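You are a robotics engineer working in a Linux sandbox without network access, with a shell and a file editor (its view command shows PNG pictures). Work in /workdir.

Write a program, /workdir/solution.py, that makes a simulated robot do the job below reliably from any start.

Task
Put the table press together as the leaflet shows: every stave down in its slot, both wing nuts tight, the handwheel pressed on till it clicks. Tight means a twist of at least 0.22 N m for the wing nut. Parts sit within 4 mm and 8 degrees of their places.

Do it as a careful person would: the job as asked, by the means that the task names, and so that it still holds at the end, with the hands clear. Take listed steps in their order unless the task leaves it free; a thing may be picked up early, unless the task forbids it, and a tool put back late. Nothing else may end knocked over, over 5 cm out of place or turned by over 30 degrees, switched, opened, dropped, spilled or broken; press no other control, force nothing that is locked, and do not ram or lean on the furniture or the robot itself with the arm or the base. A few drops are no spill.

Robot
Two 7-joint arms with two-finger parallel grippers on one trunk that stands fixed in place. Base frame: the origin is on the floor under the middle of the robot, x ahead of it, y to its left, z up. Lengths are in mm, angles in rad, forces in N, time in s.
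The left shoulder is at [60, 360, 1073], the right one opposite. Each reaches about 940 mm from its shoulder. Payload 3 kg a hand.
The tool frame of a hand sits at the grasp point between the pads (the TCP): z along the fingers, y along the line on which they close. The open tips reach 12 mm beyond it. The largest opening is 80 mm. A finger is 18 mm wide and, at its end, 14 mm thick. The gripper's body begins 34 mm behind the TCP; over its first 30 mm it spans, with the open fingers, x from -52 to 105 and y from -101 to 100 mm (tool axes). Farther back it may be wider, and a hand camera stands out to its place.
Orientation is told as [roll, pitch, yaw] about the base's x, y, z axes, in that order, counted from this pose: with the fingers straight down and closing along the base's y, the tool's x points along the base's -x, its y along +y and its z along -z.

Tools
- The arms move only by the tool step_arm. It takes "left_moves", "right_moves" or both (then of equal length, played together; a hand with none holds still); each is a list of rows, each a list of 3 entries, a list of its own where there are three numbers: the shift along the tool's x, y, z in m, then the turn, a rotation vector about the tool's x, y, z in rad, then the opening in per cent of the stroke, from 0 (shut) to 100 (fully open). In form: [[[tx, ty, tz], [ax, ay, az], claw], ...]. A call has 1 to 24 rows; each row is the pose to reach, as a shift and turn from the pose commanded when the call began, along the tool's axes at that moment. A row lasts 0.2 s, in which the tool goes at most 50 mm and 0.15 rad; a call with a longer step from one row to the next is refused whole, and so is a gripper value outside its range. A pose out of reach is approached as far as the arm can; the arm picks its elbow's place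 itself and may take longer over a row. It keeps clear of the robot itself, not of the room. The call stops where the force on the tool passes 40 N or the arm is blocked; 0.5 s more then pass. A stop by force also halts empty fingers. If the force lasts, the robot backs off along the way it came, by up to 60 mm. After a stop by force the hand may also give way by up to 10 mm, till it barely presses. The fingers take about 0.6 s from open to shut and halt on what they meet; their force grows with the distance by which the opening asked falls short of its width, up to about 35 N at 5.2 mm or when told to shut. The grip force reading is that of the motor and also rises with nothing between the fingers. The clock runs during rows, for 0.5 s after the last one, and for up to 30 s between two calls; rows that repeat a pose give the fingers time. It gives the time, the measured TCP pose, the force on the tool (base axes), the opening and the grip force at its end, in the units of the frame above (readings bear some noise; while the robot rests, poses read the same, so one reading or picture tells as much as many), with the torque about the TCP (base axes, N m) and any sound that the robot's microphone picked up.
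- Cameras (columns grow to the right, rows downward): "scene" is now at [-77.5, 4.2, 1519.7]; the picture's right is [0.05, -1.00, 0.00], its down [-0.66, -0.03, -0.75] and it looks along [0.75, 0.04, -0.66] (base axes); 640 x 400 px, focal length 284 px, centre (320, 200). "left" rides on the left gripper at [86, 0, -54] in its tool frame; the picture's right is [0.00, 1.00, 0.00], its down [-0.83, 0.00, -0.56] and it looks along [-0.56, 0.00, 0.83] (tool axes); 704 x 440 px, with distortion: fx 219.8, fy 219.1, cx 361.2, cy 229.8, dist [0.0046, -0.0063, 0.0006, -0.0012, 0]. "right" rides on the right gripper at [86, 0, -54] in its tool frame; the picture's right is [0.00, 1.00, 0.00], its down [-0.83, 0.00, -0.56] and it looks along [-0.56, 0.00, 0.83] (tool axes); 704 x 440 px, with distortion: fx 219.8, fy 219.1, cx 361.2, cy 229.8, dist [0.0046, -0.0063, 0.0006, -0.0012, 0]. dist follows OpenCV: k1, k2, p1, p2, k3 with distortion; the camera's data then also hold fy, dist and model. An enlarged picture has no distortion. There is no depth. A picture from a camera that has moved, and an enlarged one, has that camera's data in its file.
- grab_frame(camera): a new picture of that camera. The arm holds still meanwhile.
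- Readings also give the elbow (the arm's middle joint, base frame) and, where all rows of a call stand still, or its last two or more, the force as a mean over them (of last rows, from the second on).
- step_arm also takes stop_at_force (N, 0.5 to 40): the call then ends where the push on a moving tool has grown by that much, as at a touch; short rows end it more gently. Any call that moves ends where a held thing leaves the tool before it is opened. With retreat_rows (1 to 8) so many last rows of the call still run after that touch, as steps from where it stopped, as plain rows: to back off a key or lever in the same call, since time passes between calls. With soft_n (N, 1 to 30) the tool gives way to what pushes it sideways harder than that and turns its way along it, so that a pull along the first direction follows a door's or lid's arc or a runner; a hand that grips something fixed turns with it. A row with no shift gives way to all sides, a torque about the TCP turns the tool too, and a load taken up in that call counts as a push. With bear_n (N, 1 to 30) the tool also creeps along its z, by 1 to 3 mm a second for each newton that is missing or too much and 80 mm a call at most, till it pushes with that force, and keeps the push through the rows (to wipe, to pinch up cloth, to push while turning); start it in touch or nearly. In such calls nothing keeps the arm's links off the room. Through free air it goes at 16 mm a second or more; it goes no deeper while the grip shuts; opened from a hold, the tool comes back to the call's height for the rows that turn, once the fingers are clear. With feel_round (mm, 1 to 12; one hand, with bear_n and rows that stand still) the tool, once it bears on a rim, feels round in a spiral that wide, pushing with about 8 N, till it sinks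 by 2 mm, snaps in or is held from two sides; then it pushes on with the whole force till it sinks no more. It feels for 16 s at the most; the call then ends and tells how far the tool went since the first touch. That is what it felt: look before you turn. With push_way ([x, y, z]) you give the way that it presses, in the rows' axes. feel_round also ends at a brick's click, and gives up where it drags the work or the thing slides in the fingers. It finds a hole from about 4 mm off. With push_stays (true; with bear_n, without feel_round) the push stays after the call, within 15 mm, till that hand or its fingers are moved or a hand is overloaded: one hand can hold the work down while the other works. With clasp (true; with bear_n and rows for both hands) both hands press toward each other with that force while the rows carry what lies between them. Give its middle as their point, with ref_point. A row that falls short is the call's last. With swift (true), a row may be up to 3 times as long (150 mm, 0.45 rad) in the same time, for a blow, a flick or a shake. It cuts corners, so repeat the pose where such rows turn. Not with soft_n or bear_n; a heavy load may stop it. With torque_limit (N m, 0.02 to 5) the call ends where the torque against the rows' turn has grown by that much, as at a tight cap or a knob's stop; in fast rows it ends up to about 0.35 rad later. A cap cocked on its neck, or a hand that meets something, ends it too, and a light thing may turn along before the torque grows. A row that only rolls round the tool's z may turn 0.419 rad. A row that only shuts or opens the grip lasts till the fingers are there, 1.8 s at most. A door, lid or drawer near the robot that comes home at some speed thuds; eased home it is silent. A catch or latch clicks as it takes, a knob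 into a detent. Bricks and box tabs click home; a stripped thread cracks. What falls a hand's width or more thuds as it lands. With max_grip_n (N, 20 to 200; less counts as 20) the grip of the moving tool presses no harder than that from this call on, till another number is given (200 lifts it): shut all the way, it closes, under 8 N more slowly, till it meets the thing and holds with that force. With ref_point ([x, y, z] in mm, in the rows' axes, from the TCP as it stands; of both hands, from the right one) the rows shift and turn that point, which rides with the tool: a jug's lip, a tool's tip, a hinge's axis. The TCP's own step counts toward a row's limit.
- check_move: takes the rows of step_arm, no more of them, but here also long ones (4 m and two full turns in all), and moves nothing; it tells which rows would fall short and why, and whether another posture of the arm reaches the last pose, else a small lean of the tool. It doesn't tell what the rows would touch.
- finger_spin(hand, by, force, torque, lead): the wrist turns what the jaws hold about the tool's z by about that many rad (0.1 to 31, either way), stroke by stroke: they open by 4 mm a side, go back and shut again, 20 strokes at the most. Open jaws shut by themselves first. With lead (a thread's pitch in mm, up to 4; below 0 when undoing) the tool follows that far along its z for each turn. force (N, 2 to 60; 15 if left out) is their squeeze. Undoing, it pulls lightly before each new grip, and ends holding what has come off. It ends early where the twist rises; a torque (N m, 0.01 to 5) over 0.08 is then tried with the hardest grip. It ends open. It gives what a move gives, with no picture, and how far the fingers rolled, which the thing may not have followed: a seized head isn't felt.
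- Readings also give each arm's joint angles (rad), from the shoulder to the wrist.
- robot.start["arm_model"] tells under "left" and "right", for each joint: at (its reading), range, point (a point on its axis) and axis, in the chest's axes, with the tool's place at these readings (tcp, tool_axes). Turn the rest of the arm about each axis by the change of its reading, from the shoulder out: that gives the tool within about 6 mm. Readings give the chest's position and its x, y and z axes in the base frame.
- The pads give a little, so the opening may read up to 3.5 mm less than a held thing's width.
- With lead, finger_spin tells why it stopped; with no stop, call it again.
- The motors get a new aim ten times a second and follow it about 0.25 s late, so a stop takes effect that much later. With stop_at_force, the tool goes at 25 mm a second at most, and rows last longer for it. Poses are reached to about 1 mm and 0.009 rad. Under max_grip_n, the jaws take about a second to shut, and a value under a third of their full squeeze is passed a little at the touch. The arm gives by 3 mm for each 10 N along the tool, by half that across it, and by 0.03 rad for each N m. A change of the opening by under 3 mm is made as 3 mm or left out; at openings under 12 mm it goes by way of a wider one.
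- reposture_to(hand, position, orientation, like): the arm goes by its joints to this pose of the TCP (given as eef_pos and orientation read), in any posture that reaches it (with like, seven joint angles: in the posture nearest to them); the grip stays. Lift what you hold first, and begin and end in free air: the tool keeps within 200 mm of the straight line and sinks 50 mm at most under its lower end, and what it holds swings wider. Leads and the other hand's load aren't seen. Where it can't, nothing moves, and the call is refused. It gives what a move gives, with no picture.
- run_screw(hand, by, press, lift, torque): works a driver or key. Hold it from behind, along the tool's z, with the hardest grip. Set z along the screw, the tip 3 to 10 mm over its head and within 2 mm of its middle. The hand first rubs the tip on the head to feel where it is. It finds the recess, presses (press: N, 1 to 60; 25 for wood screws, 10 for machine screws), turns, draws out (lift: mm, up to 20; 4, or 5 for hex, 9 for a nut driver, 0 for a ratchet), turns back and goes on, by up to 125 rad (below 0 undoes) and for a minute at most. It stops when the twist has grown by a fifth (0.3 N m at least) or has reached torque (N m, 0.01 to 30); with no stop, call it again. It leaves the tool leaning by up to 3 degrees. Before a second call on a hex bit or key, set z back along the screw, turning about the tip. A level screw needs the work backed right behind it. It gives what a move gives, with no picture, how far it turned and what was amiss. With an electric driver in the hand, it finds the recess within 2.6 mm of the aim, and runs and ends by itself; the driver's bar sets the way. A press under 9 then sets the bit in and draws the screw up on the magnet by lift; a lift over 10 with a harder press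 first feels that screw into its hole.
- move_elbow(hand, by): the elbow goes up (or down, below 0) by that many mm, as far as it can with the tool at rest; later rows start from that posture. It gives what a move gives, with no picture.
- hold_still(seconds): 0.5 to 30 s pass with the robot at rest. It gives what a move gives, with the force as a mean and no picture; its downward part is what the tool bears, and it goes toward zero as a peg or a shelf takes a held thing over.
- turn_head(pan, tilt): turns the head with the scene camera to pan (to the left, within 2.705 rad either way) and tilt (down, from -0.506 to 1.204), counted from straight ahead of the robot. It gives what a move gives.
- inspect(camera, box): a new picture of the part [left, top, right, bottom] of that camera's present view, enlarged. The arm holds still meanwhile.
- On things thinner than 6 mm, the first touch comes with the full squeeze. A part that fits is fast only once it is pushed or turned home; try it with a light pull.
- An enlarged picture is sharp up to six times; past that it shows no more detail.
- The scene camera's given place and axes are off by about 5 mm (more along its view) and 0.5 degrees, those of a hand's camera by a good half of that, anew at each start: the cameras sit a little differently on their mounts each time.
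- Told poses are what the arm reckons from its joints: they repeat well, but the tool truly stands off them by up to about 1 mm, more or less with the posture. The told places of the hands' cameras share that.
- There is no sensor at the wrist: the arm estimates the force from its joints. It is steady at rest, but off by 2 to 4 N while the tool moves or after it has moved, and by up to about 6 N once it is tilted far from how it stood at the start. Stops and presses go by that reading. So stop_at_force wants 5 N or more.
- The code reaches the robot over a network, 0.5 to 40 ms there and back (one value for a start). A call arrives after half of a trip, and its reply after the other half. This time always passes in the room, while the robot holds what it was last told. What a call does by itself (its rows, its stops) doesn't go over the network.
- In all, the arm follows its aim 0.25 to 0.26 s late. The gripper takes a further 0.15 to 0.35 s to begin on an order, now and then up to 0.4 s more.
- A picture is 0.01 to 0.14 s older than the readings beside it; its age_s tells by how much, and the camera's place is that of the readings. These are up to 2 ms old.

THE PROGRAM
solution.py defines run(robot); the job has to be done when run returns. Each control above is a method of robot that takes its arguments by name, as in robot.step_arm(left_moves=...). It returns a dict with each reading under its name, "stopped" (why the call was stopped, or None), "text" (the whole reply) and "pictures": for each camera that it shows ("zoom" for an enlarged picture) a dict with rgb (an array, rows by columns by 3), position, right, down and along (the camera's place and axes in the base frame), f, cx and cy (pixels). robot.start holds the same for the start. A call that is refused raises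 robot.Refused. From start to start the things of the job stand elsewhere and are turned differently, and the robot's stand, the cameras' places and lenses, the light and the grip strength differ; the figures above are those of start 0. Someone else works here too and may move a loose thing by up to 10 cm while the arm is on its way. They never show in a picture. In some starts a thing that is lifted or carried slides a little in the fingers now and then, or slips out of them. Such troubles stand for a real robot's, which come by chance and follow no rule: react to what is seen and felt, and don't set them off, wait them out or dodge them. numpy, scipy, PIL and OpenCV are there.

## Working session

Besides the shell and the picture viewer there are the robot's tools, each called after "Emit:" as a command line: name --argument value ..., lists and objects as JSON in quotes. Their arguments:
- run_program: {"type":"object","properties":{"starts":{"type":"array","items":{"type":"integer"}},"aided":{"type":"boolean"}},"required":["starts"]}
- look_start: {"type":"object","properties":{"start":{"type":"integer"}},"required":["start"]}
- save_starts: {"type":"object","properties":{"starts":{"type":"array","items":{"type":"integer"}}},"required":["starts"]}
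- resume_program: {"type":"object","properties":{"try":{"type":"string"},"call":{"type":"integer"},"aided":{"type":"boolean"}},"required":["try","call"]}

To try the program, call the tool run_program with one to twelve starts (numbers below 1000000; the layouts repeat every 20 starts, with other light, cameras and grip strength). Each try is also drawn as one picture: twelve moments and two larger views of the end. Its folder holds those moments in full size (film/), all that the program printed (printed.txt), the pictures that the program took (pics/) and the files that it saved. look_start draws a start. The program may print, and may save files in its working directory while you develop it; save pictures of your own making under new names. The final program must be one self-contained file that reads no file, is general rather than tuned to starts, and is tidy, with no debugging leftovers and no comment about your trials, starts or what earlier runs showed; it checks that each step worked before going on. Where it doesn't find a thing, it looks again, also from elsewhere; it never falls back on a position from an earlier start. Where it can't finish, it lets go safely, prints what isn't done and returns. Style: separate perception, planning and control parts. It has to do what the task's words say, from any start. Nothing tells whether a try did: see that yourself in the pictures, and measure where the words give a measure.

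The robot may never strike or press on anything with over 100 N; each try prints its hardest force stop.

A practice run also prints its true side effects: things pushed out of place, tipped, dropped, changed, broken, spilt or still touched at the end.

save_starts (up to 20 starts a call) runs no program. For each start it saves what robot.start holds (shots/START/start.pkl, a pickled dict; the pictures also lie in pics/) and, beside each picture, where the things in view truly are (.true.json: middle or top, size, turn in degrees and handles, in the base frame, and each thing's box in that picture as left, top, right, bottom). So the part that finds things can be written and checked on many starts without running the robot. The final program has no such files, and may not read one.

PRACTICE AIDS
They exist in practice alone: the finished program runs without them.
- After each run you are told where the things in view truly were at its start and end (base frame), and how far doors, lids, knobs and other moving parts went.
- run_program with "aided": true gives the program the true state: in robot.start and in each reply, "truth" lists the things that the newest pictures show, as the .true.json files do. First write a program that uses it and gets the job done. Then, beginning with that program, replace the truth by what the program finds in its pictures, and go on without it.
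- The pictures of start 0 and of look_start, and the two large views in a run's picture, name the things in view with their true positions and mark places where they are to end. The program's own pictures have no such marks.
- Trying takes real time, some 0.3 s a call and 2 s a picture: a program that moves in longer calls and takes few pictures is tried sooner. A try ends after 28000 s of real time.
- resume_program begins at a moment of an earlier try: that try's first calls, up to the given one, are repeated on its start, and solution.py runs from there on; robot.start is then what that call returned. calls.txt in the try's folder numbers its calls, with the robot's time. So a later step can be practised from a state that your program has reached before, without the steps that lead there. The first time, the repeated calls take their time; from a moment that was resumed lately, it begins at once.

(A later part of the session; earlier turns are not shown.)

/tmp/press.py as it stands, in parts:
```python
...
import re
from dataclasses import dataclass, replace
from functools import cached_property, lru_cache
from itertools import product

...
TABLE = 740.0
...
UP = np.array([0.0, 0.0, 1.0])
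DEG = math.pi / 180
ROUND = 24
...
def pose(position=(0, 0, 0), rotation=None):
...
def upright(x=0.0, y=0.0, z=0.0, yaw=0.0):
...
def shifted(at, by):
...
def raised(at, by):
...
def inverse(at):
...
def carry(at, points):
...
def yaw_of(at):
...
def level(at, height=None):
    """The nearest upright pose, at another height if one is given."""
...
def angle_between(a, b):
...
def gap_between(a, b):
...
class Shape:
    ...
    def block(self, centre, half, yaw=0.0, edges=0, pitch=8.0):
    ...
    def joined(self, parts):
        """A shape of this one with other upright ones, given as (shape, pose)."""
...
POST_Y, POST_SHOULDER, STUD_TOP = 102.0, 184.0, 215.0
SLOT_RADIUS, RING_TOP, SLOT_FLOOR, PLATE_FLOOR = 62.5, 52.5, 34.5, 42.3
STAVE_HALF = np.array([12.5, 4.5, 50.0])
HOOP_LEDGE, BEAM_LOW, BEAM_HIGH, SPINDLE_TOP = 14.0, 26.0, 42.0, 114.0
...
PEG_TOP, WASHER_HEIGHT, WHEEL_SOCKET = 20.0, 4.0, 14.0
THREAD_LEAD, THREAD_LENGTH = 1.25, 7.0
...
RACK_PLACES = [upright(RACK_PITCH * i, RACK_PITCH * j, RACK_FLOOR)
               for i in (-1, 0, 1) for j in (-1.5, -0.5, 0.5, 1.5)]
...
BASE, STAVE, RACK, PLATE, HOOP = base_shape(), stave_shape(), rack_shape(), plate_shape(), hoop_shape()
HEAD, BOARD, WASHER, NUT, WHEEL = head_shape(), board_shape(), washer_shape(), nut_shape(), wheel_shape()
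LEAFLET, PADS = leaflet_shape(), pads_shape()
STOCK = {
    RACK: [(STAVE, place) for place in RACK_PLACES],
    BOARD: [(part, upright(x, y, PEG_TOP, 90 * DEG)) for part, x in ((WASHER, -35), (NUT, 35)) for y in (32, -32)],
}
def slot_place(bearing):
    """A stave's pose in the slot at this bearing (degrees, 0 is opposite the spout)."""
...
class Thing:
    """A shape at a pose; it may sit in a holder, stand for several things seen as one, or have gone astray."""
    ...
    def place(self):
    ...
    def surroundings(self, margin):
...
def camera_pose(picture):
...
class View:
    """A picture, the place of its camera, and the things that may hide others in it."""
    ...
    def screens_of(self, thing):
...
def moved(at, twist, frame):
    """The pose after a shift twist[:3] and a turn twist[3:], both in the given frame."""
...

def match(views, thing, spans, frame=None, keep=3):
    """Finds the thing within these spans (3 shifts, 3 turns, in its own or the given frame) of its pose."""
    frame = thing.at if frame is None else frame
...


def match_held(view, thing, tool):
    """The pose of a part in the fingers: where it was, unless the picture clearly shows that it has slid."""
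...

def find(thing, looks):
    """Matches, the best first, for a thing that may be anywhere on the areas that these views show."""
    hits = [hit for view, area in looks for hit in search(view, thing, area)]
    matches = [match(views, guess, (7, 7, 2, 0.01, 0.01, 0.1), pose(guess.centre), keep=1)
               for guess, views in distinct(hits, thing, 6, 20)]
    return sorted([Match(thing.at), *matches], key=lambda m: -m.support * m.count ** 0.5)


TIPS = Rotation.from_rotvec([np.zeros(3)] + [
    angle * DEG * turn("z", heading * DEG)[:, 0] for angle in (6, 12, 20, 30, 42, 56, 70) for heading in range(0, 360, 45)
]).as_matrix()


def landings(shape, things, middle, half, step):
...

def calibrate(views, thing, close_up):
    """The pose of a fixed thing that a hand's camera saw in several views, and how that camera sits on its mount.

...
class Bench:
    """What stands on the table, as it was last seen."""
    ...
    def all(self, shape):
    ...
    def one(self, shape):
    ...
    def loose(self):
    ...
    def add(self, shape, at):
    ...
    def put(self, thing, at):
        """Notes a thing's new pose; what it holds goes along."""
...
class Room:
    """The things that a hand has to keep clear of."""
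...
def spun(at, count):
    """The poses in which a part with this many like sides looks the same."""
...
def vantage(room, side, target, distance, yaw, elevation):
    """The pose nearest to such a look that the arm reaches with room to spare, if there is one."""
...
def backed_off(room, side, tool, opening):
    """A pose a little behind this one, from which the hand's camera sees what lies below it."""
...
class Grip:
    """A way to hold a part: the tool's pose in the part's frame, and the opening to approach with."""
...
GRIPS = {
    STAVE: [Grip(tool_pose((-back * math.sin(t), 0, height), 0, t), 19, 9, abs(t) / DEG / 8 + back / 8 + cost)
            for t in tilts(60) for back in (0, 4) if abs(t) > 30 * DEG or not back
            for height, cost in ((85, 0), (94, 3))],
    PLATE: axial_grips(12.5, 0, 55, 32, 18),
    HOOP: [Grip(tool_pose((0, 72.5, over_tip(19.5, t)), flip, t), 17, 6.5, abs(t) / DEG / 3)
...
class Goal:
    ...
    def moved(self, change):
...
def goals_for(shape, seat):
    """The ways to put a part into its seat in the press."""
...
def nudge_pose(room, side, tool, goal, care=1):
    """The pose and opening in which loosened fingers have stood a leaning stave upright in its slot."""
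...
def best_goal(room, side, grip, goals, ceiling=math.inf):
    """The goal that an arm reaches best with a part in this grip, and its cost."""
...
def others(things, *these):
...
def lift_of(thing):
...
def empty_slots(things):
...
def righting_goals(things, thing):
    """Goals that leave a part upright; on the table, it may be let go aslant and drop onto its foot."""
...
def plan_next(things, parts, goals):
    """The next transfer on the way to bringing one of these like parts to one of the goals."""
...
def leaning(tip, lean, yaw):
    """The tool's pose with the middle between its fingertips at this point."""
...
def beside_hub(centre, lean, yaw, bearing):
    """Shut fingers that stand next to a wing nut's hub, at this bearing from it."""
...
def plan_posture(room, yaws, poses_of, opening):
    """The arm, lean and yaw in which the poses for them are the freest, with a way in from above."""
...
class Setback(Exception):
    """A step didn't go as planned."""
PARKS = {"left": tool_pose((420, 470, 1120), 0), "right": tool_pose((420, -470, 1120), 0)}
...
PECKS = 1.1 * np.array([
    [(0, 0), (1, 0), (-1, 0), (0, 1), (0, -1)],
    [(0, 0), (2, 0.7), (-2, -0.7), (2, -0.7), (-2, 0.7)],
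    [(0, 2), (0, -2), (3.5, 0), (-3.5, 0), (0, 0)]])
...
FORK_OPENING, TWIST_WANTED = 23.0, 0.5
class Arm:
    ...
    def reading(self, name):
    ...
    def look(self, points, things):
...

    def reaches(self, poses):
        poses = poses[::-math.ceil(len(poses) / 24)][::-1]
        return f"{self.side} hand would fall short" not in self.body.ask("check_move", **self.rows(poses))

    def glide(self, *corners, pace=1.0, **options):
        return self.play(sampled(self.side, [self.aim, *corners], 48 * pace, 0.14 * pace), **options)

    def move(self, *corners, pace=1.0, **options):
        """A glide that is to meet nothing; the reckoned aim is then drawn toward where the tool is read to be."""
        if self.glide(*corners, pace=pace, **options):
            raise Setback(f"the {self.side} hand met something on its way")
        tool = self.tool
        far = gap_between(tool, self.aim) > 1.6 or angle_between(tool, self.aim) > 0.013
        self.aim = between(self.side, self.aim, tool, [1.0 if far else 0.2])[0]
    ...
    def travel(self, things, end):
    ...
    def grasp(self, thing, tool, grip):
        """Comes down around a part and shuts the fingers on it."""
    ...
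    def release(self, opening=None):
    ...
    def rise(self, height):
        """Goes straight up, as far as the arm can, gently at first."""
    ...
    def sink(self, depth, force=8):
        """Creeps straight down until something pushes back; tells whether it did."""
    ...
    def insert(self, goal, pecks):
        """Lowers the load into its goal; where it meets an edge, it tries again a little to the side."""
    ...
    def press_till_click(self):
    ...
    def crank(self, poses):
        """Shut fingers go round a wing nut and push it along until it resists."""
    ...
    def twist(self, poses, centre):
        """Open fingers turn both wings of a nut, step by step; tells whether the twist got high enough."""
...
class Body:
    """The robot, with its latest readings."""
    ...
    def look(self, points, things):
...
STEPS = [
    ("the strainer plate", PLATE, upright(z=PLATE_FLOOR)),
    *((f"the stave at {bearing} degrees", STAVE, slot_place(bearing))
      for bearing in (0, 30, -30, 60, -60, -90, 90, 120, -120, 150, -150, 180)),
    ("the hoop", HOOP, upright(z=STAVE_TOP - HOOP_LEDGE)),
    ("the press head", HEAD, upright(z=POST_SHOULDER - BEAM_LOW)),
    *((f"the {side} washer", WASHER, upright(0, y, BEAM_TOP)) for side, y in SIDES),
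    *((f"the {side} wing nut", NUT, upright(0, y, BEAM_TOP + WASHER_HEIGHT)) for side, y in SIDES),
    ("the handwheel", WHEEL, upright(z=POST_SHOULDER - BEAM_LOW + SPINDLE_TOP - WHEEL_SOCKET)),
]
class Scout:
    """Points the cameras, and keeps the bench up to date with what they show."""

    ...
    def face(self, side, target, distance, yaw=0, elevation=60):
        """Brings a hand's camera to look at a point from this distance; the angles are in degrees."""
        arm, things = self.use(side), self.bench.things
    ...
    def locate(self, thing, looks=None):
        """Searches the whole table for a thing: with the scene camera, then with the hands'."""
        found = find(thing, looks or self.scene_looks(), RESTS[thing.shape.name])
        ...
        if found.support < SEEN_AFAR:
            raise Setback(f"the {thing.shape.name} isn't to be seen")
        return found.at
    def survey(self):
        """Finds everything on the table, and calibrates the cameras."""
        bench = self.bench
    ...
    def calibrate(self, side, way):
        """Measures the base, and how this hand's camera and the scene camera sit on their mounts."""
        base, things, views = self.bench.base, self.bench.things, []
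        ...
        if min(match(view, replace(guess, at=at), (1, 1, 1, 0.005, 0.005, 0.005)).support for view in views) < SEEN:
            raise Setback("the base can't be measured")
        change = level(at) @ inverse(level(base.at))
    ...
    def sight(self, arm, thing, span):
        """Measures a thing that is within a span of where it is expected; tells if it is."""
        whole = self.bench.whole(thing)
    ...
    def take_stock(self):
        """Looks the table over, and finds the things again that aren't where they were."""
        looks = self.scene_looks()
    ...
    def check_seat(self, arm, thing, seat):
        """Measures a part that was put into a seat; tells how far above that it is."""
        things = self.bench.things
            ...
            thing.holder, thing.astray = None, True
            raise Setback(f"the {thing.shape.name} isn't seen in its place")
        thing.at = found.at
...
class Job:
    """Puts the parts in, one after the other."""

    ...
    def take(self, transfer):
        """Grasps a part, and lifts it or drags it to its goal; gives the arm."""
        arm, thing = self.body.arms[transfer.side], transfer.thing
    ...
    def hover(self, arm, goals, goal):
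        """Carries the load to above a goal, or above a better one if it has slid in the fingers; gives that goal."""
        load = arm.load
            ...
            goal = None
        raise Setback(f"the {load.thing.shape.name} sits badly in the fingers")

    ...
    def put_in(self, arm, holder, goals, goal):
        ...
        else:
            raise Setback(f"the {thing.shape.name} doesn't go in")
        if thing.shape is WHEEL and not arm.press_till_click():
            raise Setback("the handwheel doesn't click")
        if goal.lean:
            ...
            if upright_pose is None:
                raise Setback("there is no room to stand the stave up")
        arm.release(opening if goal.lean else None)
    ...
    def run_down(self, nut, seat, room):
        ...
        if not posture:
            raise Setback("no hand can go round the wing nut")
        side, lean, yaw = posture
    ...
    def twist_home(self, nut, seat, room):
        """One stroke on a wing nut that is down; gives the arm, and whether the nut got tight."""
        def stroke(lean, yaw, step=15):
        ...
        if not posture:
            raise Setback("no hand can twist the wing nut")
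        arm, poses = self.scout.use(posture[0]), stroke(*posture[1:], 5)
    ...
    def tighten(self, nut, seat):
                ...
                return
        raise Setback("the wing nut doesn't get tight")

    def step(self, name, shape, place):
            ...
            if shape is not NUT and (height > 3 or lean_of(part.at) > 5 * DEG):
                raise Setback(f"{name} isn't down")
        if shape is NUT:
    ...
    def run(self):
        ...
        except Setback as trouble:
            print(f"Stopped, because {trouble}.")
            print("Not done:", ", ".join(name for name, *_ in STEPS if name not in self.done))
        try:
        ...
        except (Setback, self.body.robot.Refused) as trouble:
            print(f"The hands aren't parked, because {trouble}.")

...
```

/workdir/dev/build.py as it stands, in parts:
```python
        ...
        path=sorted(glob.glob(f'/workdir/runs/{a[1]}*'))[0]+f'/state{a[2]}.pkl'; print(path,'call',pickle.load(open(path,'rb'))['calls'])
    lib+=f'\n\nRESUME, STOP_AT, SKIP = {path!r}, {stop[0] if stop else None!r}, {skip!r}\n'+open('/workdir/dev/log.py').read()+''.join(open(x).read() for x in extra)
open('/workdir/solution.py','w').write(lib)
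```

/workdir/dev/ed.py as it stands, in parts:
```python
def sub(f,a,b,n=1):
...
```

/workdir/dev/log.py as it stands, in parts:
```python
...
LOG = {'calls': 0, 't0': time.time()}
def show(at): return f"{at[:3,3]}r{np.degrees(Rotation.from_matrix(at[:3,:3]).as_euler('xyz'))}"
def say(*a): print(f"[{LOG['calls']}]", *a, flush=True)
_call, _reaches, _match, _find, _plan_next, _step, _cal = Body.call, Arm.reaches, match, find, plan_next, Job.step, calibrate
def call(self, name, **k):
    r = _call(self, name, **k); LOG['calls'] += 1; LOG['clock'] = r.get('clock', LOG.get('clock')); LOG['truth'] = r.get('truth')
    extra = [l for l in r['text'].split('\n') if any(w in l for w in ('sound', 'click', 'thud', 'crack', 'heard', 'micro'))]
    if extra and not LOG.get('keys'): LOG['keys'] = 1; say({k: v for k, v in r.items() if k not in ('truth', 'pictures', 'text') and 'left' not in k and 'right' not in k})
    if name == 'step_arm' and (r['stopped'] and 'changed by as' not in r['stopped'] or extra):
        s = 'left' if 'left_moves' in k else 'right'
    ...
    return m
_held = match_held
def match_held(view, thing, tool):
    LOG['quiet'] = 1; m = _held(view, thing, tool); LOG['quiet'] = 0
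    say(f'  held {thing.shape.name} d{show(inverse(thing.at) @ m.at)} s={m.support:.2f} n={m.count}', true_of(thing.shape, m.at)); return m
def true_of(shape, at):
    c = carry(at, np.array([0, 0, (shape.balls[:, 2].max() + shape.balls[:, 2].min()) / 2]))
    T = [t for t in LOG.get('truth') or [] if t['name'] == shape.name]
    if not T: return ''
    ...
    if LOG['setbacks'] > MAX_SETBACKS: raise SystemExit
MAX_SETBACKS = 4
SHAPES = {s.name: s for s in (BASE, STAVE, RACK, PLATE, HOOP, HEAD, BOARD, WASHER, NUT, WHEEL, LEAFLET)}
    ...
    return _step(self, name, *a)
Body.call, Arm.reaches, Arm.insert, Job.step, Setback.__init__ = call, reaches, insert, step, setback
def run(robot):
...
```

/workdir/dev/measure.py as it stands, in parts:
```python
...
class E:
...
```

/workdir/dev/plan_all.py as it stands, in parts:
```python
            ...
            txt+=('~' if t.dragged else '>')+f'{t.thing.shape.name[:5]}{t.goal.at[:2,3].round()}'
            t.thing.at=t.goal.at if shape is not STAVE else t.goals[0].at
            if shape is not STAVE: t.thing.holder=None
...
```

```bash
cd /workdir && cat > src/e_job.py <<'EOF'


# =============================================================================
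# The job: the leaflet's steps, each one checked before the next
# =============================================================================

STRIPS = [((560, 1020), (y - 190, y + 190)) for y in (-380, 0, 380)]
SEEN, SEEN_AFAR = 0.55, 0.42
SMALL = (STAVE, WASHER, NUT)
ATTEMPTS = 6

STAVE_TOP = SLOT_FLOOR + 2 * STAVE_HALF[2]
BEAM_TOP = POST_SHOULDER + BEAM_HIGH - BEAM_LOW
SIDES = (("left", POST_Y), ("right", -POST_Y))
STEPS = [
    ("the strainer plate", PLATE, upright(z=PLATE_FLOOR)),
    *((f"the stave at {bearing} degrees", STAVE, slot_place(bearing))
      for bearing in (0, 30, -30, 60, -60, -90, 90, 120, -120, 150, -150, 180)),
    ("the hoop", HOOP, upright(z=STAVE_TOP - HOOP_LEDGE)),
    ("the press head", HEAD, upright(z=POST_SHOULDER - BEAM_LOW)),
    *((f"the {side} washer", WASHER, upright(0, y, BEAM_TOP)) for side, y in SIDES),
    *((f"the {side} wing nut", NUT, upright(0, y, BEAM_TOP + WASHER_HEIGHT)) for side, y in SIDES),
    ("the handwheel", WHEEL, upright(z=POST_SHOULDER - BEAM_LOW + SPINDLE_TOP - WHEEL_SOCKET)),
]


def sits_in(part, seat):
    """Whether a part is down in a seat.  A wing nut may be anywhere on its thread; the wheel must have clicked."""
    offset = (part.at - seat)[:3, 3]
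    return (np.hypot(*offset[:2]) < 4 and abs(offset[2]) < (THREAD_LENGTH + 4 if part.shape is NUT else 3.2)
            and not part.toppled and (part.shape is not WHEEL or bool(part.holder)))


class Scout:
    """Points the cameras, and keeps the bench up to date with what they show."""

    def __init__(self, body, bench):
        self.body, self.bench, self.things = body, bench, bench.things

    def use(self, side):
        return self.body.use(side, self.things)

    def face(self, side, target, distance, yaw=0, elevation=60):
        """Brings a hand's camera to look at a point from this distance; the angles are in degrees."""
        tool = vantage(Room(self.things), side, target, distance, yaw * DEG, elevation * DEG)
        if tool is None:
            raise Setback(f"the {side} hand can't get a view")
        arm = self.use(side)
        arm.opening = 80.0
        arm.travel(self.things, tool)
        return arm

    def scene_looks(self):
        self.use(None)
        return [(self.body.look(np.array([[x0, (y0 + y1) / 2, TABLE], [x1, (y0 + y1) / 2, TABLE + 140]]), self.things),
                 ((x0, x1), (y0, y1))) for (x0, x1), (y0, y1) in STRIPS]

    def hand_looks(self):
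        looks = []
        for area in STRIPS:
            middle = np.r_[np.mean(area, 1), TABLE]
            arm = self.face("left" if middle[1] > 0 else "right", middle, 430)
            looks.append((arm.look(np.array(list(product(*area, [TABLE]))), self.things), area))
        return looks

    def look_around(self, middle, half, distance):
        """Views of what lies within so many mm of a point: from three sides, and from the scene camera."""
        corners, views = middle + np.array(list(product((-half, half), (-half, half), (0, 30)))), []
        for yaw in (-70, 0, 70):
            side = "left" if middle[1] > 0.5 * distance * math.sin(yaw * DEG) else "right"
            with suppress(Setback):
                views.append(self.face(side, middle, distance, yaw).look(corners, self.things))
        self.use(None)
        return views + [self.body.look(corners, self.things)]

    def locate(self, thing, looks):
        """Searches the whole table for a thing: with the scene camera, then with the hands'."""
        found = find(thing, looks)[0]
        if found.support < SEEN_AFAR and self.things:
            found = find(thing, self.hand_looks())[0]
        if found.support < SEEN_AFAR:
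            raise Setback(f"the {thing.shape.name} isn't to be seen")
        return found.at

    def survey(self):
        """Finds everything on the table, and calibrates the cameras."""
        bench = self.bench
        for arm in self.body.arms.values():
            arm.move(PARKS[arm.side])
        looks = self.scene_looks()
        for shape in (BASE, RACK, BOARD, HOOP, WHEEL, PLATE, HEAD):
            bench.add(shape, self.locate(Thing(shape.joined(STOCK.get(shape, [])), np.eye(4)), looks))
        behind = ((bench.base.place[0] + 130, bench.base.place[0] + 390), (-260, 260))
        view = self.body.look(np.array(list(product(*behind, (TABLE, TABLE + 300)))), self.things)
        found = find(Thing(LEAFLET, np.eye(4)), [(view, behind)])[0]
        if found.support > 0.3:
            bench.add(LEAFLET, found.at)
        for side, way in (("right", -1), ("left", 1)):
            self.calibrate(side, way)
            arm = self.face(side, bench.base.place + (0, 250 * way, 0), 430)
            for thing in bench.loose():
                if (thing.place - bench.base.place)[1] * way > 0:
                    self.sight(arm, thing, 16)

    def calibrate(self, side, way):
        """Measures the base, and how this hand's camera and the scene camera sit on their mounts."""
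        base, views = self.bench.base, []
        corners = carry(base.at, np.array(list(product((-110, 110), (-130, 130), [50]))))
        for yaw, elevation in ((0, 55), (-70 * way, 60), (20 * way, 42)):
            arm = self.face(side, base.place + 50 * UP, 300, yaw, elevation)
            views.append(arm.look(corners, self.things))
        guess = Thing(BASE, base.at, includes=(base,))
        at, arm.mount = calibrate(views, guess, arm.look(Thing(PADS, arm.tool).surroundings(10), []))
        if min(match([view], replace(guess, at=at), (1, 1, 1, 0.005, 0.005, 0.005)).support for view in views) < SEEN:
            raise Setback("the base can't be measured")
        change = level(at) @ inverse(level(base.at))
        for thing in self.things:
            thing.at = change @ thing.at
        base.at = at
        told = camera_pose(self.body.lenses["scene"])
        self.body.scene_mount = inverse(told) @ change @ told @ self.body.scene_mount

    def glance(self, arm, thing, span):
        """The best match for a thing within a span of where it is expected."""
        whole = self.bench.whole(thing)
        spin = 0.005 if thing.shape.symmetry == ROUND else 0.55 if thing.shape is WHEEL else 0.1
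        view = arm.look(whole.surroundings(span + 8), self.things)
        return match([view], whole, (span, span, 1, 0.005, 0.005, spin), pose(thing.place))

    def sight(self, arm, thing, span):
        """Measures a thing that is within a span of where it is expected; tells if it is."""
        found = self.glance(arm, thing, span)
        if found.support >= SEEN:
            self.bench.put(thing, found.at)
        return found.support >= SEEN

    def free_seats(self, thing):
        """Poses in which a fallen part may have ended up in the press or the rack."""
        seats = [self.bench.base.at @ place for _, shape, place in STEPS if shape is thing.shape]
        if thing.shape is NUT:
            seats = [raised(at, THREAD_LENGTH / 2) for seat in seats for at in spun(seat, 12)[:6]]
        if thing.shape is STAVE:
            seats += empty_slots(others(self.things, thing))
        rivals = others(self.bench.all(thing.shape), thing)
        return [at for at in seats if all(gap_between(at, other.at) > 12 for other in rivals)]

    def recover(self, thing, guess, half):
        """Searches round a guessed pose for a part that may lie anyhow, then from nearer; tells if it is found."""
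        for span, distance, least in ((half, 340, SEEN_AFAR), (12, 150 + 2 * thing.shape.radius, SEEN)):
            middle = carry(guess, thing.shape.centre)
            middle[2] = min(middle[2], TABLE + 30 if span > 50 else math.inf)
            likely = [at for at in [guess, *self.free_seats(thing)]
                      if np.abs(carry(at, thing.shape.centre) - middle)[:2].max() < span]
            found = find_fallen(thing, self.look_around(middle, span + thing.shape.radius + 10, distance),
                                [(x - span, x + span) for x in middle[:2]], likely)
            if found.support < least:
                return False
            guess = found.at
        thing.at = guess
        return True

    def clues(self, thing, looks):
        """Poses round which a fallen part may be, with spans: where it was lost, and whatever looks like it."""
        yield thing.at, 130
        yield from ((found.at, 45) for found in find(thing, looks)[:2])
        yield from ((found.at, 45) for found in find(thing, self.hand_looks())[:2])

    def take_stock(self, missed=None):
        """Looks the table over, and finds the things again that aren't where they were."""
        looks = self.scene_looks()
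        for thing in sorted(self.bench.loose(), key=lambda thing: thing.astray):
            whole = self.bench.whole(thing)
            views = [view for view, area in looks if area[1][0] <= thing.place[1] < area[1][1]]
            if thing.shape in SMALL or thing.shape in GRIPS and (thing.astray or thing.toppled):
                if not any(self.recover(thing, *clue) for clue in self.clues(thing, looks)):
                    raise Setback(f"the {thing.shape.name} is lost")
            elif thing is missed or thing.astray or match(views, whole, (5, 5, 2, 0.01, 0.01, 0.05)).support < SEEN_AFAR:
                thing.astray = True
                self.bench.put(thing, self.locate(whole, looks))
            thing.astray = False

    def measure_load(self, arm, margin):
        """Sees how the part sits in the fingers; gives the view, and whether the part was clear in it."""
        load = arm.load
        load.thing.at = arm.tool @ load.grip
        view = arm.look(load.thing.surroundings(margin), self.things)
        found = match_held(view, load.thing, arm.tool)
        if found.support >= SEEN_AFAR:
            load.grip, load.thing.at = inverse(arm.tool) @ found.at, found.at
        return view, found.support >= SEEN_AFAR

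    def check_seat(self, arm, thing, seat):
        """Measures a part that was put into a seat; tells how far above that it is."""
        thing.at = pose(seat[:3, 3], level(thing.at)[:3, :3])
        arm.travel(self.things, backed_off(Room(self.things), arm.side, arm.aim, arm.opening))
        view = arm.look(thing.surroundings(20), self.things)

        def higher(by, spans):
            return match([view], Thing(thing.shape, raised(thing.at, by), includes=(thing,)), spans)

        if thing.shape is NUT:
            found = higher(THREAD_LENGTH / 2, (1.2, 1.2, 7, 0.02, 0.02, 1.6))
        else:
            found = higher(0, (3, 3, 3, 0.04, 0.04, 0.03))
            proud = higher(10, (3, 3, 12, 0.1, 0.1, 0.03)) if found.support < 0.85 else found
            found = proud if proud.support > found.support + 0.1 else found
        if found.support < SEEN:
            thing.holder, thing.astray = None, True
            raise Setback(f"the {thing.shape.name} isn't seen in its place")
        thing.at, thing.astray = found.at, False
        return (found.at - seat)[2, 3]


class Job:
    """Puts the parts in, one after the other."""

    def __init__(self, robot):
        self.body, self.bench = Body(robot), Bench()
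        self.scout, self.things = Scout(self.body, self.bench), self.bench.things
        self.done = {}

    def approach(self, transfer):
        """Goes to just above a part, with two looks on the way; tells whether it is where the plan took it to be."""
        arm, thing, before = self.scout.use(transfer.side), transfer.thing, transfer.thing.at
        sought = thing.holder or thing
        above = raised(transfer.start @ transfer.grip.tool, 40)
        arm.opening = transfer.grip.opening
        arm.travel(self.things, backed_off(Room(others(self.things, thing)), arm.side, above, arm.opening))
        if self.scout.sight(arm, sought, 8):
            after = shifted(before, thing.place - before[:3, 3]) if thing.shape is WHEEL else thing.at
            if gap_between(before, after) > 3.5 or angle_between(before, after) > 0.05:
                return False
            transfer.start = after @ inverse(before) @ transfer.start
            arm.move(raised(transfer.start @ transfer.grip.tool, 40), pace=0.6)
            found = self.scout.glance(arm, sought, 3)
            if found.support >= SEEN_AFAR or found.count < 25:
                return True
            arm.rise(30)
        self.scout.take_stock(missed=sought)
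        return False

    def take(self, transfer):
        """Grasps a part, and lifts it or drags it to its goal; gives the arm."""
        arm, thing = self.body.arms[transfer.side], transfer.thing
        tool = transfer.start @ transfer.grip.tool
        arm.grasp(thing, tool, transfer.grip)
        thing.holder = None
        if transfer.dragged:
            arm.move(shifted(tool, (transfer.goal.at - transfer.start)[:3, 3] * (1, 1, 0)), pace=0.2)
            arm.release()
            arm.rise(45)
        else:
            arm.move(raised(tool, 20), pace=0.15)
            arm.move(raised(tool, lift_of(thing)), pace=0.6)
        return arm

    def hover(self, arm, goals, goal):
        """Carries the load to above a goal, or above a better one if it has slid in the fingers; gives that goal."""
        load = arm.load
        for _ in range(ATTEMPTS):
            if not goal:
                grip = Grip(inverse(load.grip), load.opening, load.width)
                goal = best_goal(Room(others(self.things, load.thing)), arm.side, grip, goals)[0]
            if not goal:
                break
            before = load.grip
            arm.travel(self.things, raised(goal.at, goal.drop) @ inverse(load.grip))
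            if not self.scout.measure_load(arm, 22)[1] and goal.entry and load.thing.shape is not STAVE:
                break
            if gap_between(before, load.grip) < 4.5 and angle_between(before, load.grip) < 0.06:
                arm.move(raised(goal.at, goal.drop) @ inverse(load.grip), pace=0.4)
                return goal
            goal = None
        raise Setback(f"the {load.thing.shape.name} sits badly in the fingers")

    def put_in(self, arm, holder, goals, goal):
        """Puts the load, which hovers over a goal, into the base or the rack; lets go, and looks at it."""
        thing = arm.load.thing
        for attempt, pecks in enumerate(PECKS):
            if attempt:
                arm.rise(goal.drop - goal.entry - 3)
                goal = self.hover(arm, goals, goal)
            arm.move(raised(goal.at, goal.entry + 9) @ inverse(arm.load.grip), pace=0.4, stop_at_force=20)
            seen = match([self.scout.measure_load(arm, 45)[0]], holder, (1.5, 1.5, 1, 0.004, 0.004, 0.006))
            aimed = goal.moved(seen.at @ inverse(holder.at)) if seen.support > 0.65 and seen.count > 60 else goal
            if arm.insert(aimed, pecks):
                break
        else:
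            raise Setback(f"the {thing.shape.name} doesn't go in")
        if thing.shape is WHEEL:
            if not arm.press_till_click():
                raise Setback("the handwheel doesn't click")
            thing.holder = holder
        nudge, opening = None, None
        if goal.lean:
            nudge, opening, _ = nudge_pose(Room(others(self.things, thing)), arm.side, arm.tool, aimed, 0)
            if nudge is None:
                raise Setback("there is no room to stand the stave up")
        arm.release(opening)
        thing.at, thing.astray = goal.rest, not thing.holder
        if goal.lean:
            arm.move(nudge, pace=0.08)
        arm.rise(40)
        if thing.astray:
            self.scout.check_seat(arm, thing, goal.rest)

    def put_aside(self, arm, goals, goal=None):
        """Puts the load into the rack or onto the table."""
        thing, goal = arm.load.thing, self.hover(arm, goals, goal)
        if goal.entry:
            rack = self.bench.one(RACK)
            self.put_in(arm, rack, goals, goal)
            seats = [seat for seat in (rack.at @ place for place in RACK_PLACES) if sits_in(thing, seat)]
            if seats:
                thing.at, thing.holder = seats[0], rack
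        else:
            arm.sink(goal.drop + 25)
            arm.release()
            thing.at = goal.rest
            arm.rise(40)

    def fit(self, parts, seat):
        """Brings one of these like parts into its seat in the press; gives that part."""
        base, goals = self.bench.base, goals_for(parts[0].shape, seat)
        for _ in range(2 * ATTEMPTS):
            parts = sorted(parts, key=lambda part: gap_between(part.at, base.at))
            transfer = plan_next(self.things, [part for part in parts if not part.holder][:1] or parts, goals)
            if not transfer:
                raise Setback(f"no arm can bring the {parts[0].shape.name} to its place")
            if not self.approach(transfer):
                continue
            arm = self.take(transfer)
            if transfer.goals is goals:
                self.put_in(arm, base, goals, self.hover(arm, goals, transfer.goal))
                return transfer.thing
            if not transfer.dragged:
                self.put_aside(arm, transfer.goals, transfer.goal)
        raise Setback(f"the {parts[0].shape.name} keeps getting away")

    def run_down(self, nut, seat, room, height):
        """Cranks a wing nut down its stud from this height; gives the arm."""
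        centre = seat[:3, 3] + 10.5 * UP
        posture = plan_posture(room, np.arange(-120, 121, 30) * DEG, lambda lean, yaw: [
            beside_hub(centre, lean, yaw, bearing) for bearing in np.arange(0, 360, 45) * DEG], 0)
        if not posture:
            raise Setback("no hand can go round the wing nut")
        side, lean, yaw = posture
        poses = [beside_hub(centre + UP * max(height - turns * THREAD_LEAD, 0), lean, yaw,
                            yaw_of(nut.at) + math.pi / 2 - 2 * math.pi * turns)
                 for turns in np.arange(0, THREAD_LENGTH / THREAD_LEAD + 2.5, 1 / 24)]
        arm = self.scout.use(side)
        arm.opening = 0.0
        arm.travel(self.things, raised(poses[0], 35))
        arm.crank(poses)
        return arm

    def twist_home(self, nut, seat, room):
        """One stroke on a wing nut that is down; gives the arm, and whether the nut got tight."""
        def stroke(lean, yaw, step=15):
            return [leaning(seat[:3, 3] + 6 * UP, lean, yaw - k * DEG) for k in range(0, 91, step)]

        posture = plan_posture(room, yaw_of(nut.at) - 15 * DEG + np.array([0, math.pi]), stroke, FORK_OPENING + 5)
        if not posture:
            raise Setback("no hand can twist the wing nut")
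        arm, poses = self.scout.use(posture[0]), stroke(*posture[1:], 5)
        arm.opening = FORK_OPENING
        arm.travel(self.things, raised(poses[0], 40))
        return arm, arm.twist(poses, seat[:3, 3])

    def tighten(self, nut, seat):
        """Runs a wing nut down and twists it, till it is seen to be down and felt to be tight."""
        room, height = Room(others(self.things, nut, *self.bench.all(WASHER))), THREAD_LENGTH
        for _ in range(3):
            height = self.scout.check_seat(self.run_down(nut, seat, room, height), nut, seat)
            for _ in range(3 if height < 3 else 0):
                arm, tight = self.twist_home(nut, seat, room)
                height = self.scout.check_seat(arm, nut, seat)
                if tight and height < 3:
                    return
        raise Setback("the wing nut doesn't get tight")

    def install(self, name, shape, place):
        """One step of the leaflet."""
        seat, spare = self.bench.base.at @ place, others(self.bench.all(shape), *self.done.values())
        part = next((part for part in spare if sits_in(part, seat)), None) or self.fit(spare, seat)
        if not sits_in(part, seat):
            raise Setback(f"{name} isn't down")
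        part.holder = self.bench.base
        if shape is NUT:
            self.tighten(part, seat)
        self.done[name] = part

    def free_hands(self):
        """Takes the hands up out of the work; what one of them holds is put aside."""
        for arm in self.body.arms.values():
            if arm.load and not arm.holding:
                arm.load.thing.astray = True
                arm.release()
            if not arm.parked:
                arm.rise(45)
            if arm.load:
                self.put_aside(arm, righting_goals(self.things, arm.load.thing))

    def persist(self, action, regroup):
        """Does something; after a setback, it frees the hands, regroups and tries again."""
        for attempt in range(ATTEMPTS):
            try:
                if attempt:
                    self.free_hands()
                    regroup()
                return action()
            except Setback as setback:
                trouble = setback
        raise trouble

    def withdraw(self):
        """Leaves both hands empty and parked; a part that can't be put aside is lowered where it is."""
        with suppress(Setback):
            self.free_hands()
        for arm in self.body.arms.values():
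            if arm.load:
                with suppress(Setback):
                    arm.sink(arm.tool[2, 3] - TABLE)
                arm.release()
                arm.rise(45)
        self.scout.use(None)

    def run(self):
        try:
            self.persist(self.scout.survey, self.things.clear)
            for step in STEPS:
                self.persist(partial(self.install, *step), self.scout.take_stock)
        except Setback as trouble:
            print(f"Stopped, because {trouble}.")
            print("Not done:", ", ".join(name for name, *_ in STEPS if name not in self.done))
        try:
            self.withdraw()
        except Setback as trouble:
            print(f"The hands aren't parked, because {trouble}.")


def run(robot):
    Job(robot).run()
EOF
cat > /tmp/e2.py <<'EOF'
import sys; sys.path.insert(0,'/workdir/dev')
from ed import *
sub('a','''from dataclasses import dataclass, replace
from functools import cached_property, lru_cache
''','''from contextlib import suppress
from dataclasses import dataclass, replace
from functools import cached_property, lru_cache, partial
''')
sub('e','''            arm.move(raised(goal.at, goal.entry + 9) @ inverse(arm.load.grip), pace=0.4, stop_at_force=20)
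''','''            arm.move(raised(goal.at, goal.entry + 9) @ inverse(arm.load.grip), pace=0.4)
''')
L='/workdir/dev/log.py'
sub(L,"_plan_next, Job.step, calibrate" if 0 else "plan_next, Job.step, calibrate","plan_next, Job.install, calibrate")
block(L,"    extra = [l for l","    if name == 'step_arm' and","    extra = r.get('heard') or ''\n")
block(L,"def reaches(self, poses):","def match(view","""def reaches(self, poses):
    ok = _reaches(self, poses); LOG['calls'] += 1
    if not ok and LOG.get('short') != show(poses[-1]):
        LOG['short'] = show(poses[-1]); say('falls short', self.side, show(self.aim), show(poses[-1]), self.reading('joint angles').round(2).tolist(), str(LOG['check'].get(self.side + ' hand would fall short'))[:260])
    return ok
_ask = Body.ask
def ask(self, name, **k):
    r = _ask(self, name, **k)
    if name == 'check_move': LOG['check'] = r
    if name == 'reposture_to': s = k['hand']; say('  reposture', s, np.round(self.reply[s + '_joint angles'], 1), '->', np.round(r[s + '_joint angles'], 1), r['stopped'] or '')
    return r
Body.ask = ask
""")
sub(L,"""    LOG['quiet'] = 1; m = _held(view, thing, tool); LOG['quiet'] = 0
""","""    LOG['quiet'] = 1; m = _held(view, thing, tool); LOG['quiet'] = 0
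    HELD.append(dict(call=LOG['calls'], name=thing.shape.name, at=thing.at, tool=tool, cam=view.at, found=m.at, support=m.support, truth=LOG.get('truth'),
                     screens=[(t.shape.name, t.at) for t in view.screens_of(thing)][:-1], width=view.screens[-1].shape.solids[0, 1] * 2 - 14))
    pickle.dump(HELD, open('held.pkl', 'wb'))
""")
sub(L,"_held = match_held\n","_held = match_held; HELD = []\n")
block(L,"def find(thing","def calibrate","""def find(thing, looks):
    LOG['quiet'] = 1; ms = _find(thing, looks); LOG['quiet'] = 0; m = ms[0]
    say(f'  find {thing.shape.name} {show(m.at)} s={m.support:.2f} n={m.count}'); return ms
_fallen = find_fallen
def find_fallen(thing, views, area, likely):
    pickle.dump(dict(name=thing.shape.name, area=area, likely=likely, truth=LOG.get('truth'), screens=[(t.shape.name, t.at) for t in views[-1].screens_of(thing)],
                     views=[(v.picture, v.at, v.screens[-1].at if v.screens[-1].shape.name == 'fingers' else None) for v in views]), open(f"fallen{LOG['calls']}.pkl", 'wb'))
    t0 = time.time(); LOG['quiet'] = 1; m = _fallen(thing, views, area, likely); LOG['quiet'] = 0
    say(f'  fallen {thing.shape.name} {show(m.at)} s={m.support:.2f} n={m.count} views={len(views)} {time.time()-t0:.0f}s', true_of(thing.shape, m.at)); return m
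_view = View.__init__
def view_init(self, picture, *a): _view(self, picture, *a); self.picture = picture
View.__init__ = view_init
""")
sub(L,"Arm.insert, Job.step, Setback","Arm.insert, Job.install, Setback")
sub(L,"MAX_SETBACKS = 4","MAX_SETBACKS = 7")
sub('/workdir/dev/plan_all.py',"t.thing.at=t.goal.at if shape is not STAVE else t.goals[0].at","t.thing.at=t.goal.rest")
EOF
python3 /tmp/e2.py && python3 dev/build.py dev && python3 -m pyflakes /tmp/press.py 2>&1 | head; (python3 dev/plan_all.py 0 13 14 15 16 > /tmp/pa1.txt 2>&1 & python3 dev/plan_all.py 17 18 19 > /tmp/pa2.txt 2>&1; wait); cat /tmp/pa1.txt /tmp/pa2.txt
```

```text
python3.13: No module named pyflakes
0 plate:l25(14)>strai[655. 160.]l5(7) 0:l10/12(25) 30:l5/27(31) -30:l0/21(28) 60:l5h94(15) -60:l5/18(28) -90:l60(32) 90:l60(32) 120:l5(12) -120:l5(10) 150:l0(11) -150:l0(6) 180:l0(6) hoop:l0(10) head:r25(12) washer:l35(23) washer:r10(17) nut:r35(24) nut:r5(10) handwheel:r5(4)~handw[618.  26.]l10(8) 42s
13 plate:l15(18) 0:r15/12(26) 30:r5/21(28) -30:r5/27(31) 60:r5/15(27) -60:l5/27(32) -90:r60(32) 90:l40/9h94(43) 120:l5(12) -120:l20(14) 150:l0(8) -150:l10(10) 180:l0(7) hoop:l25(20) head:r40(14) washer:r20(23) washer:r5(15) nut:r15(13) nut:r0(9) handwheel:r0(2)~handw[ 610. -111.]r10(8) 60s
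14 plate:l5(8) 0:l15/12(26) 30:r10/27(31) -30:l0/27(28) 60:l5h94(16) -60:l5/21(28) -90:r60(32) 90:r60(32) 120:l5(12) -120:l5(10) 150:l0(11) -150:l0(7) 180:l0(6) hoop:l0(9) head:r20(8) washer:r25(28) washer:r5(16) nut:r20(16) nut:r0(9) handwheel:r0(2)~handw[606. -49.]l15(9) 57s
15 plate:l0(6) 0:l10/9(20) 30:l10/27(29) -30:l0/12(25) 60:l0h94(12) -60:l0/12(24) -90:l60(33) 90:l60(33) 120:l0h94(11) -120:l5(10) 150:l0(11) -150:l0(6) 180:l0(5) hoop:l0(9) head:r30(9) washer:l0(16) washer:r10(17) nut:l10(13) nut:r5(11) handwheel:r0(2)~handw[604.  37.]l5(7) 46s
16 plate:l50(27) 0:r5/12(24) 30:r0/18(26) -30:r10/27(31) 60:r5/15(26) -60:r5h94(14) -90:r60(32) 90:l60(32) 120:r20(14) -120:r5(11) 150:r5(9) -150:r0(7) 180:r20(12) hoop:l15(16) head:r40(17)~press[ 930. -444.]r35(11) washer:r20(23) washer:r5(15) nut:r20(13) nut:r0(9) handwheel:r0(2)~handw[ 630. -159.]r10(8) 52s
17 plate:l5(8) 0:l10/9(22) 30:l10/27(30) -30:l0/15(26) 60:l5h94(13) -60:l0/12(25) -90:l60(32) 90:l60(32) 120:l0h94(11) -120:l5(10) 150:l0(11) -150:l0(6) 180:l0(6) hoop:l0(12) head:NONE washer:l40(30) washer:r10(17) nut:r35(24) nut:r5(10) handwheel:r25(12) 42s
18 plate:l50(23) 0:r15/12(25) 30:r0/18(28) -30:r5/27(31) 60:r5/12(26) -60:r5h94(18) -90:r60(32) 90:l40/9h94(43) 120:l10(14) -120:r20(15) 150:r15(11) -150:l15(12) 180:l10(10) hoop:l5(14) head:r10(5)~press[ 930. -453.]r35(14) washer:r20(24) washer:r0(15) nut:r15(13) nut:r0(9) handwheel:r0(2)~handw[ 620. -141.]r10(8) 67s
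19 plate:l50(24) 0:r5/9(23) 30:r0/15(25) -30:r10/27(31) 60:r5/9(25) -60:r5h94(14) -90:r60(32) 90:r60(32) 120:l20(15) -120:r10(14) 150:r20(13) -150:l15(12) 180:l15(10) hoop:l0(12) head:r10(5) washer:r15(22) washer:r5(15) nut:r10(12) nut:r0(9) handwheel:r0(2)~handw[ 618. -155.]r5(7) 63s
```

```bash
cd /workdir && python3 dev/layouts.py | sed -n '17,19p' | cut -c1-420; ls shots/17/pics
```

```text
16 (800, -104) 12 [644. 117.] [('strain', [869.0, 309.0], -79.0), ('hoop', [866.0, 71.0], -65.0), ('press ', [970.0, -444.0], -137.0), ('washer', [692.0, -439.0], -63.0)]
17 (778, 72) 12 [657. 347.] [('strain', [829.0, 489.0], -111.0), ('hoop', [915.0, 284.0], -94.0), ('press ', [899.0, -8.0], 93.0), ('washer', [629.0, -313.0], -91.0)]
18 (790, -86) 12 [688. 168.] [('strain', [784.0, 384.0], -87.0), ('hoop', [885.0, 118.0], 76.0), ('press ', [970.0, -453.0], -1.0), ('washer', [711.0, -315.0], -119.0)]
000_left.json
000_left.png
000_left.true.json
000_right.json
000_right.png
000_right.true.json
000_scene.json
000_scene.png
000_scene.true.json
```

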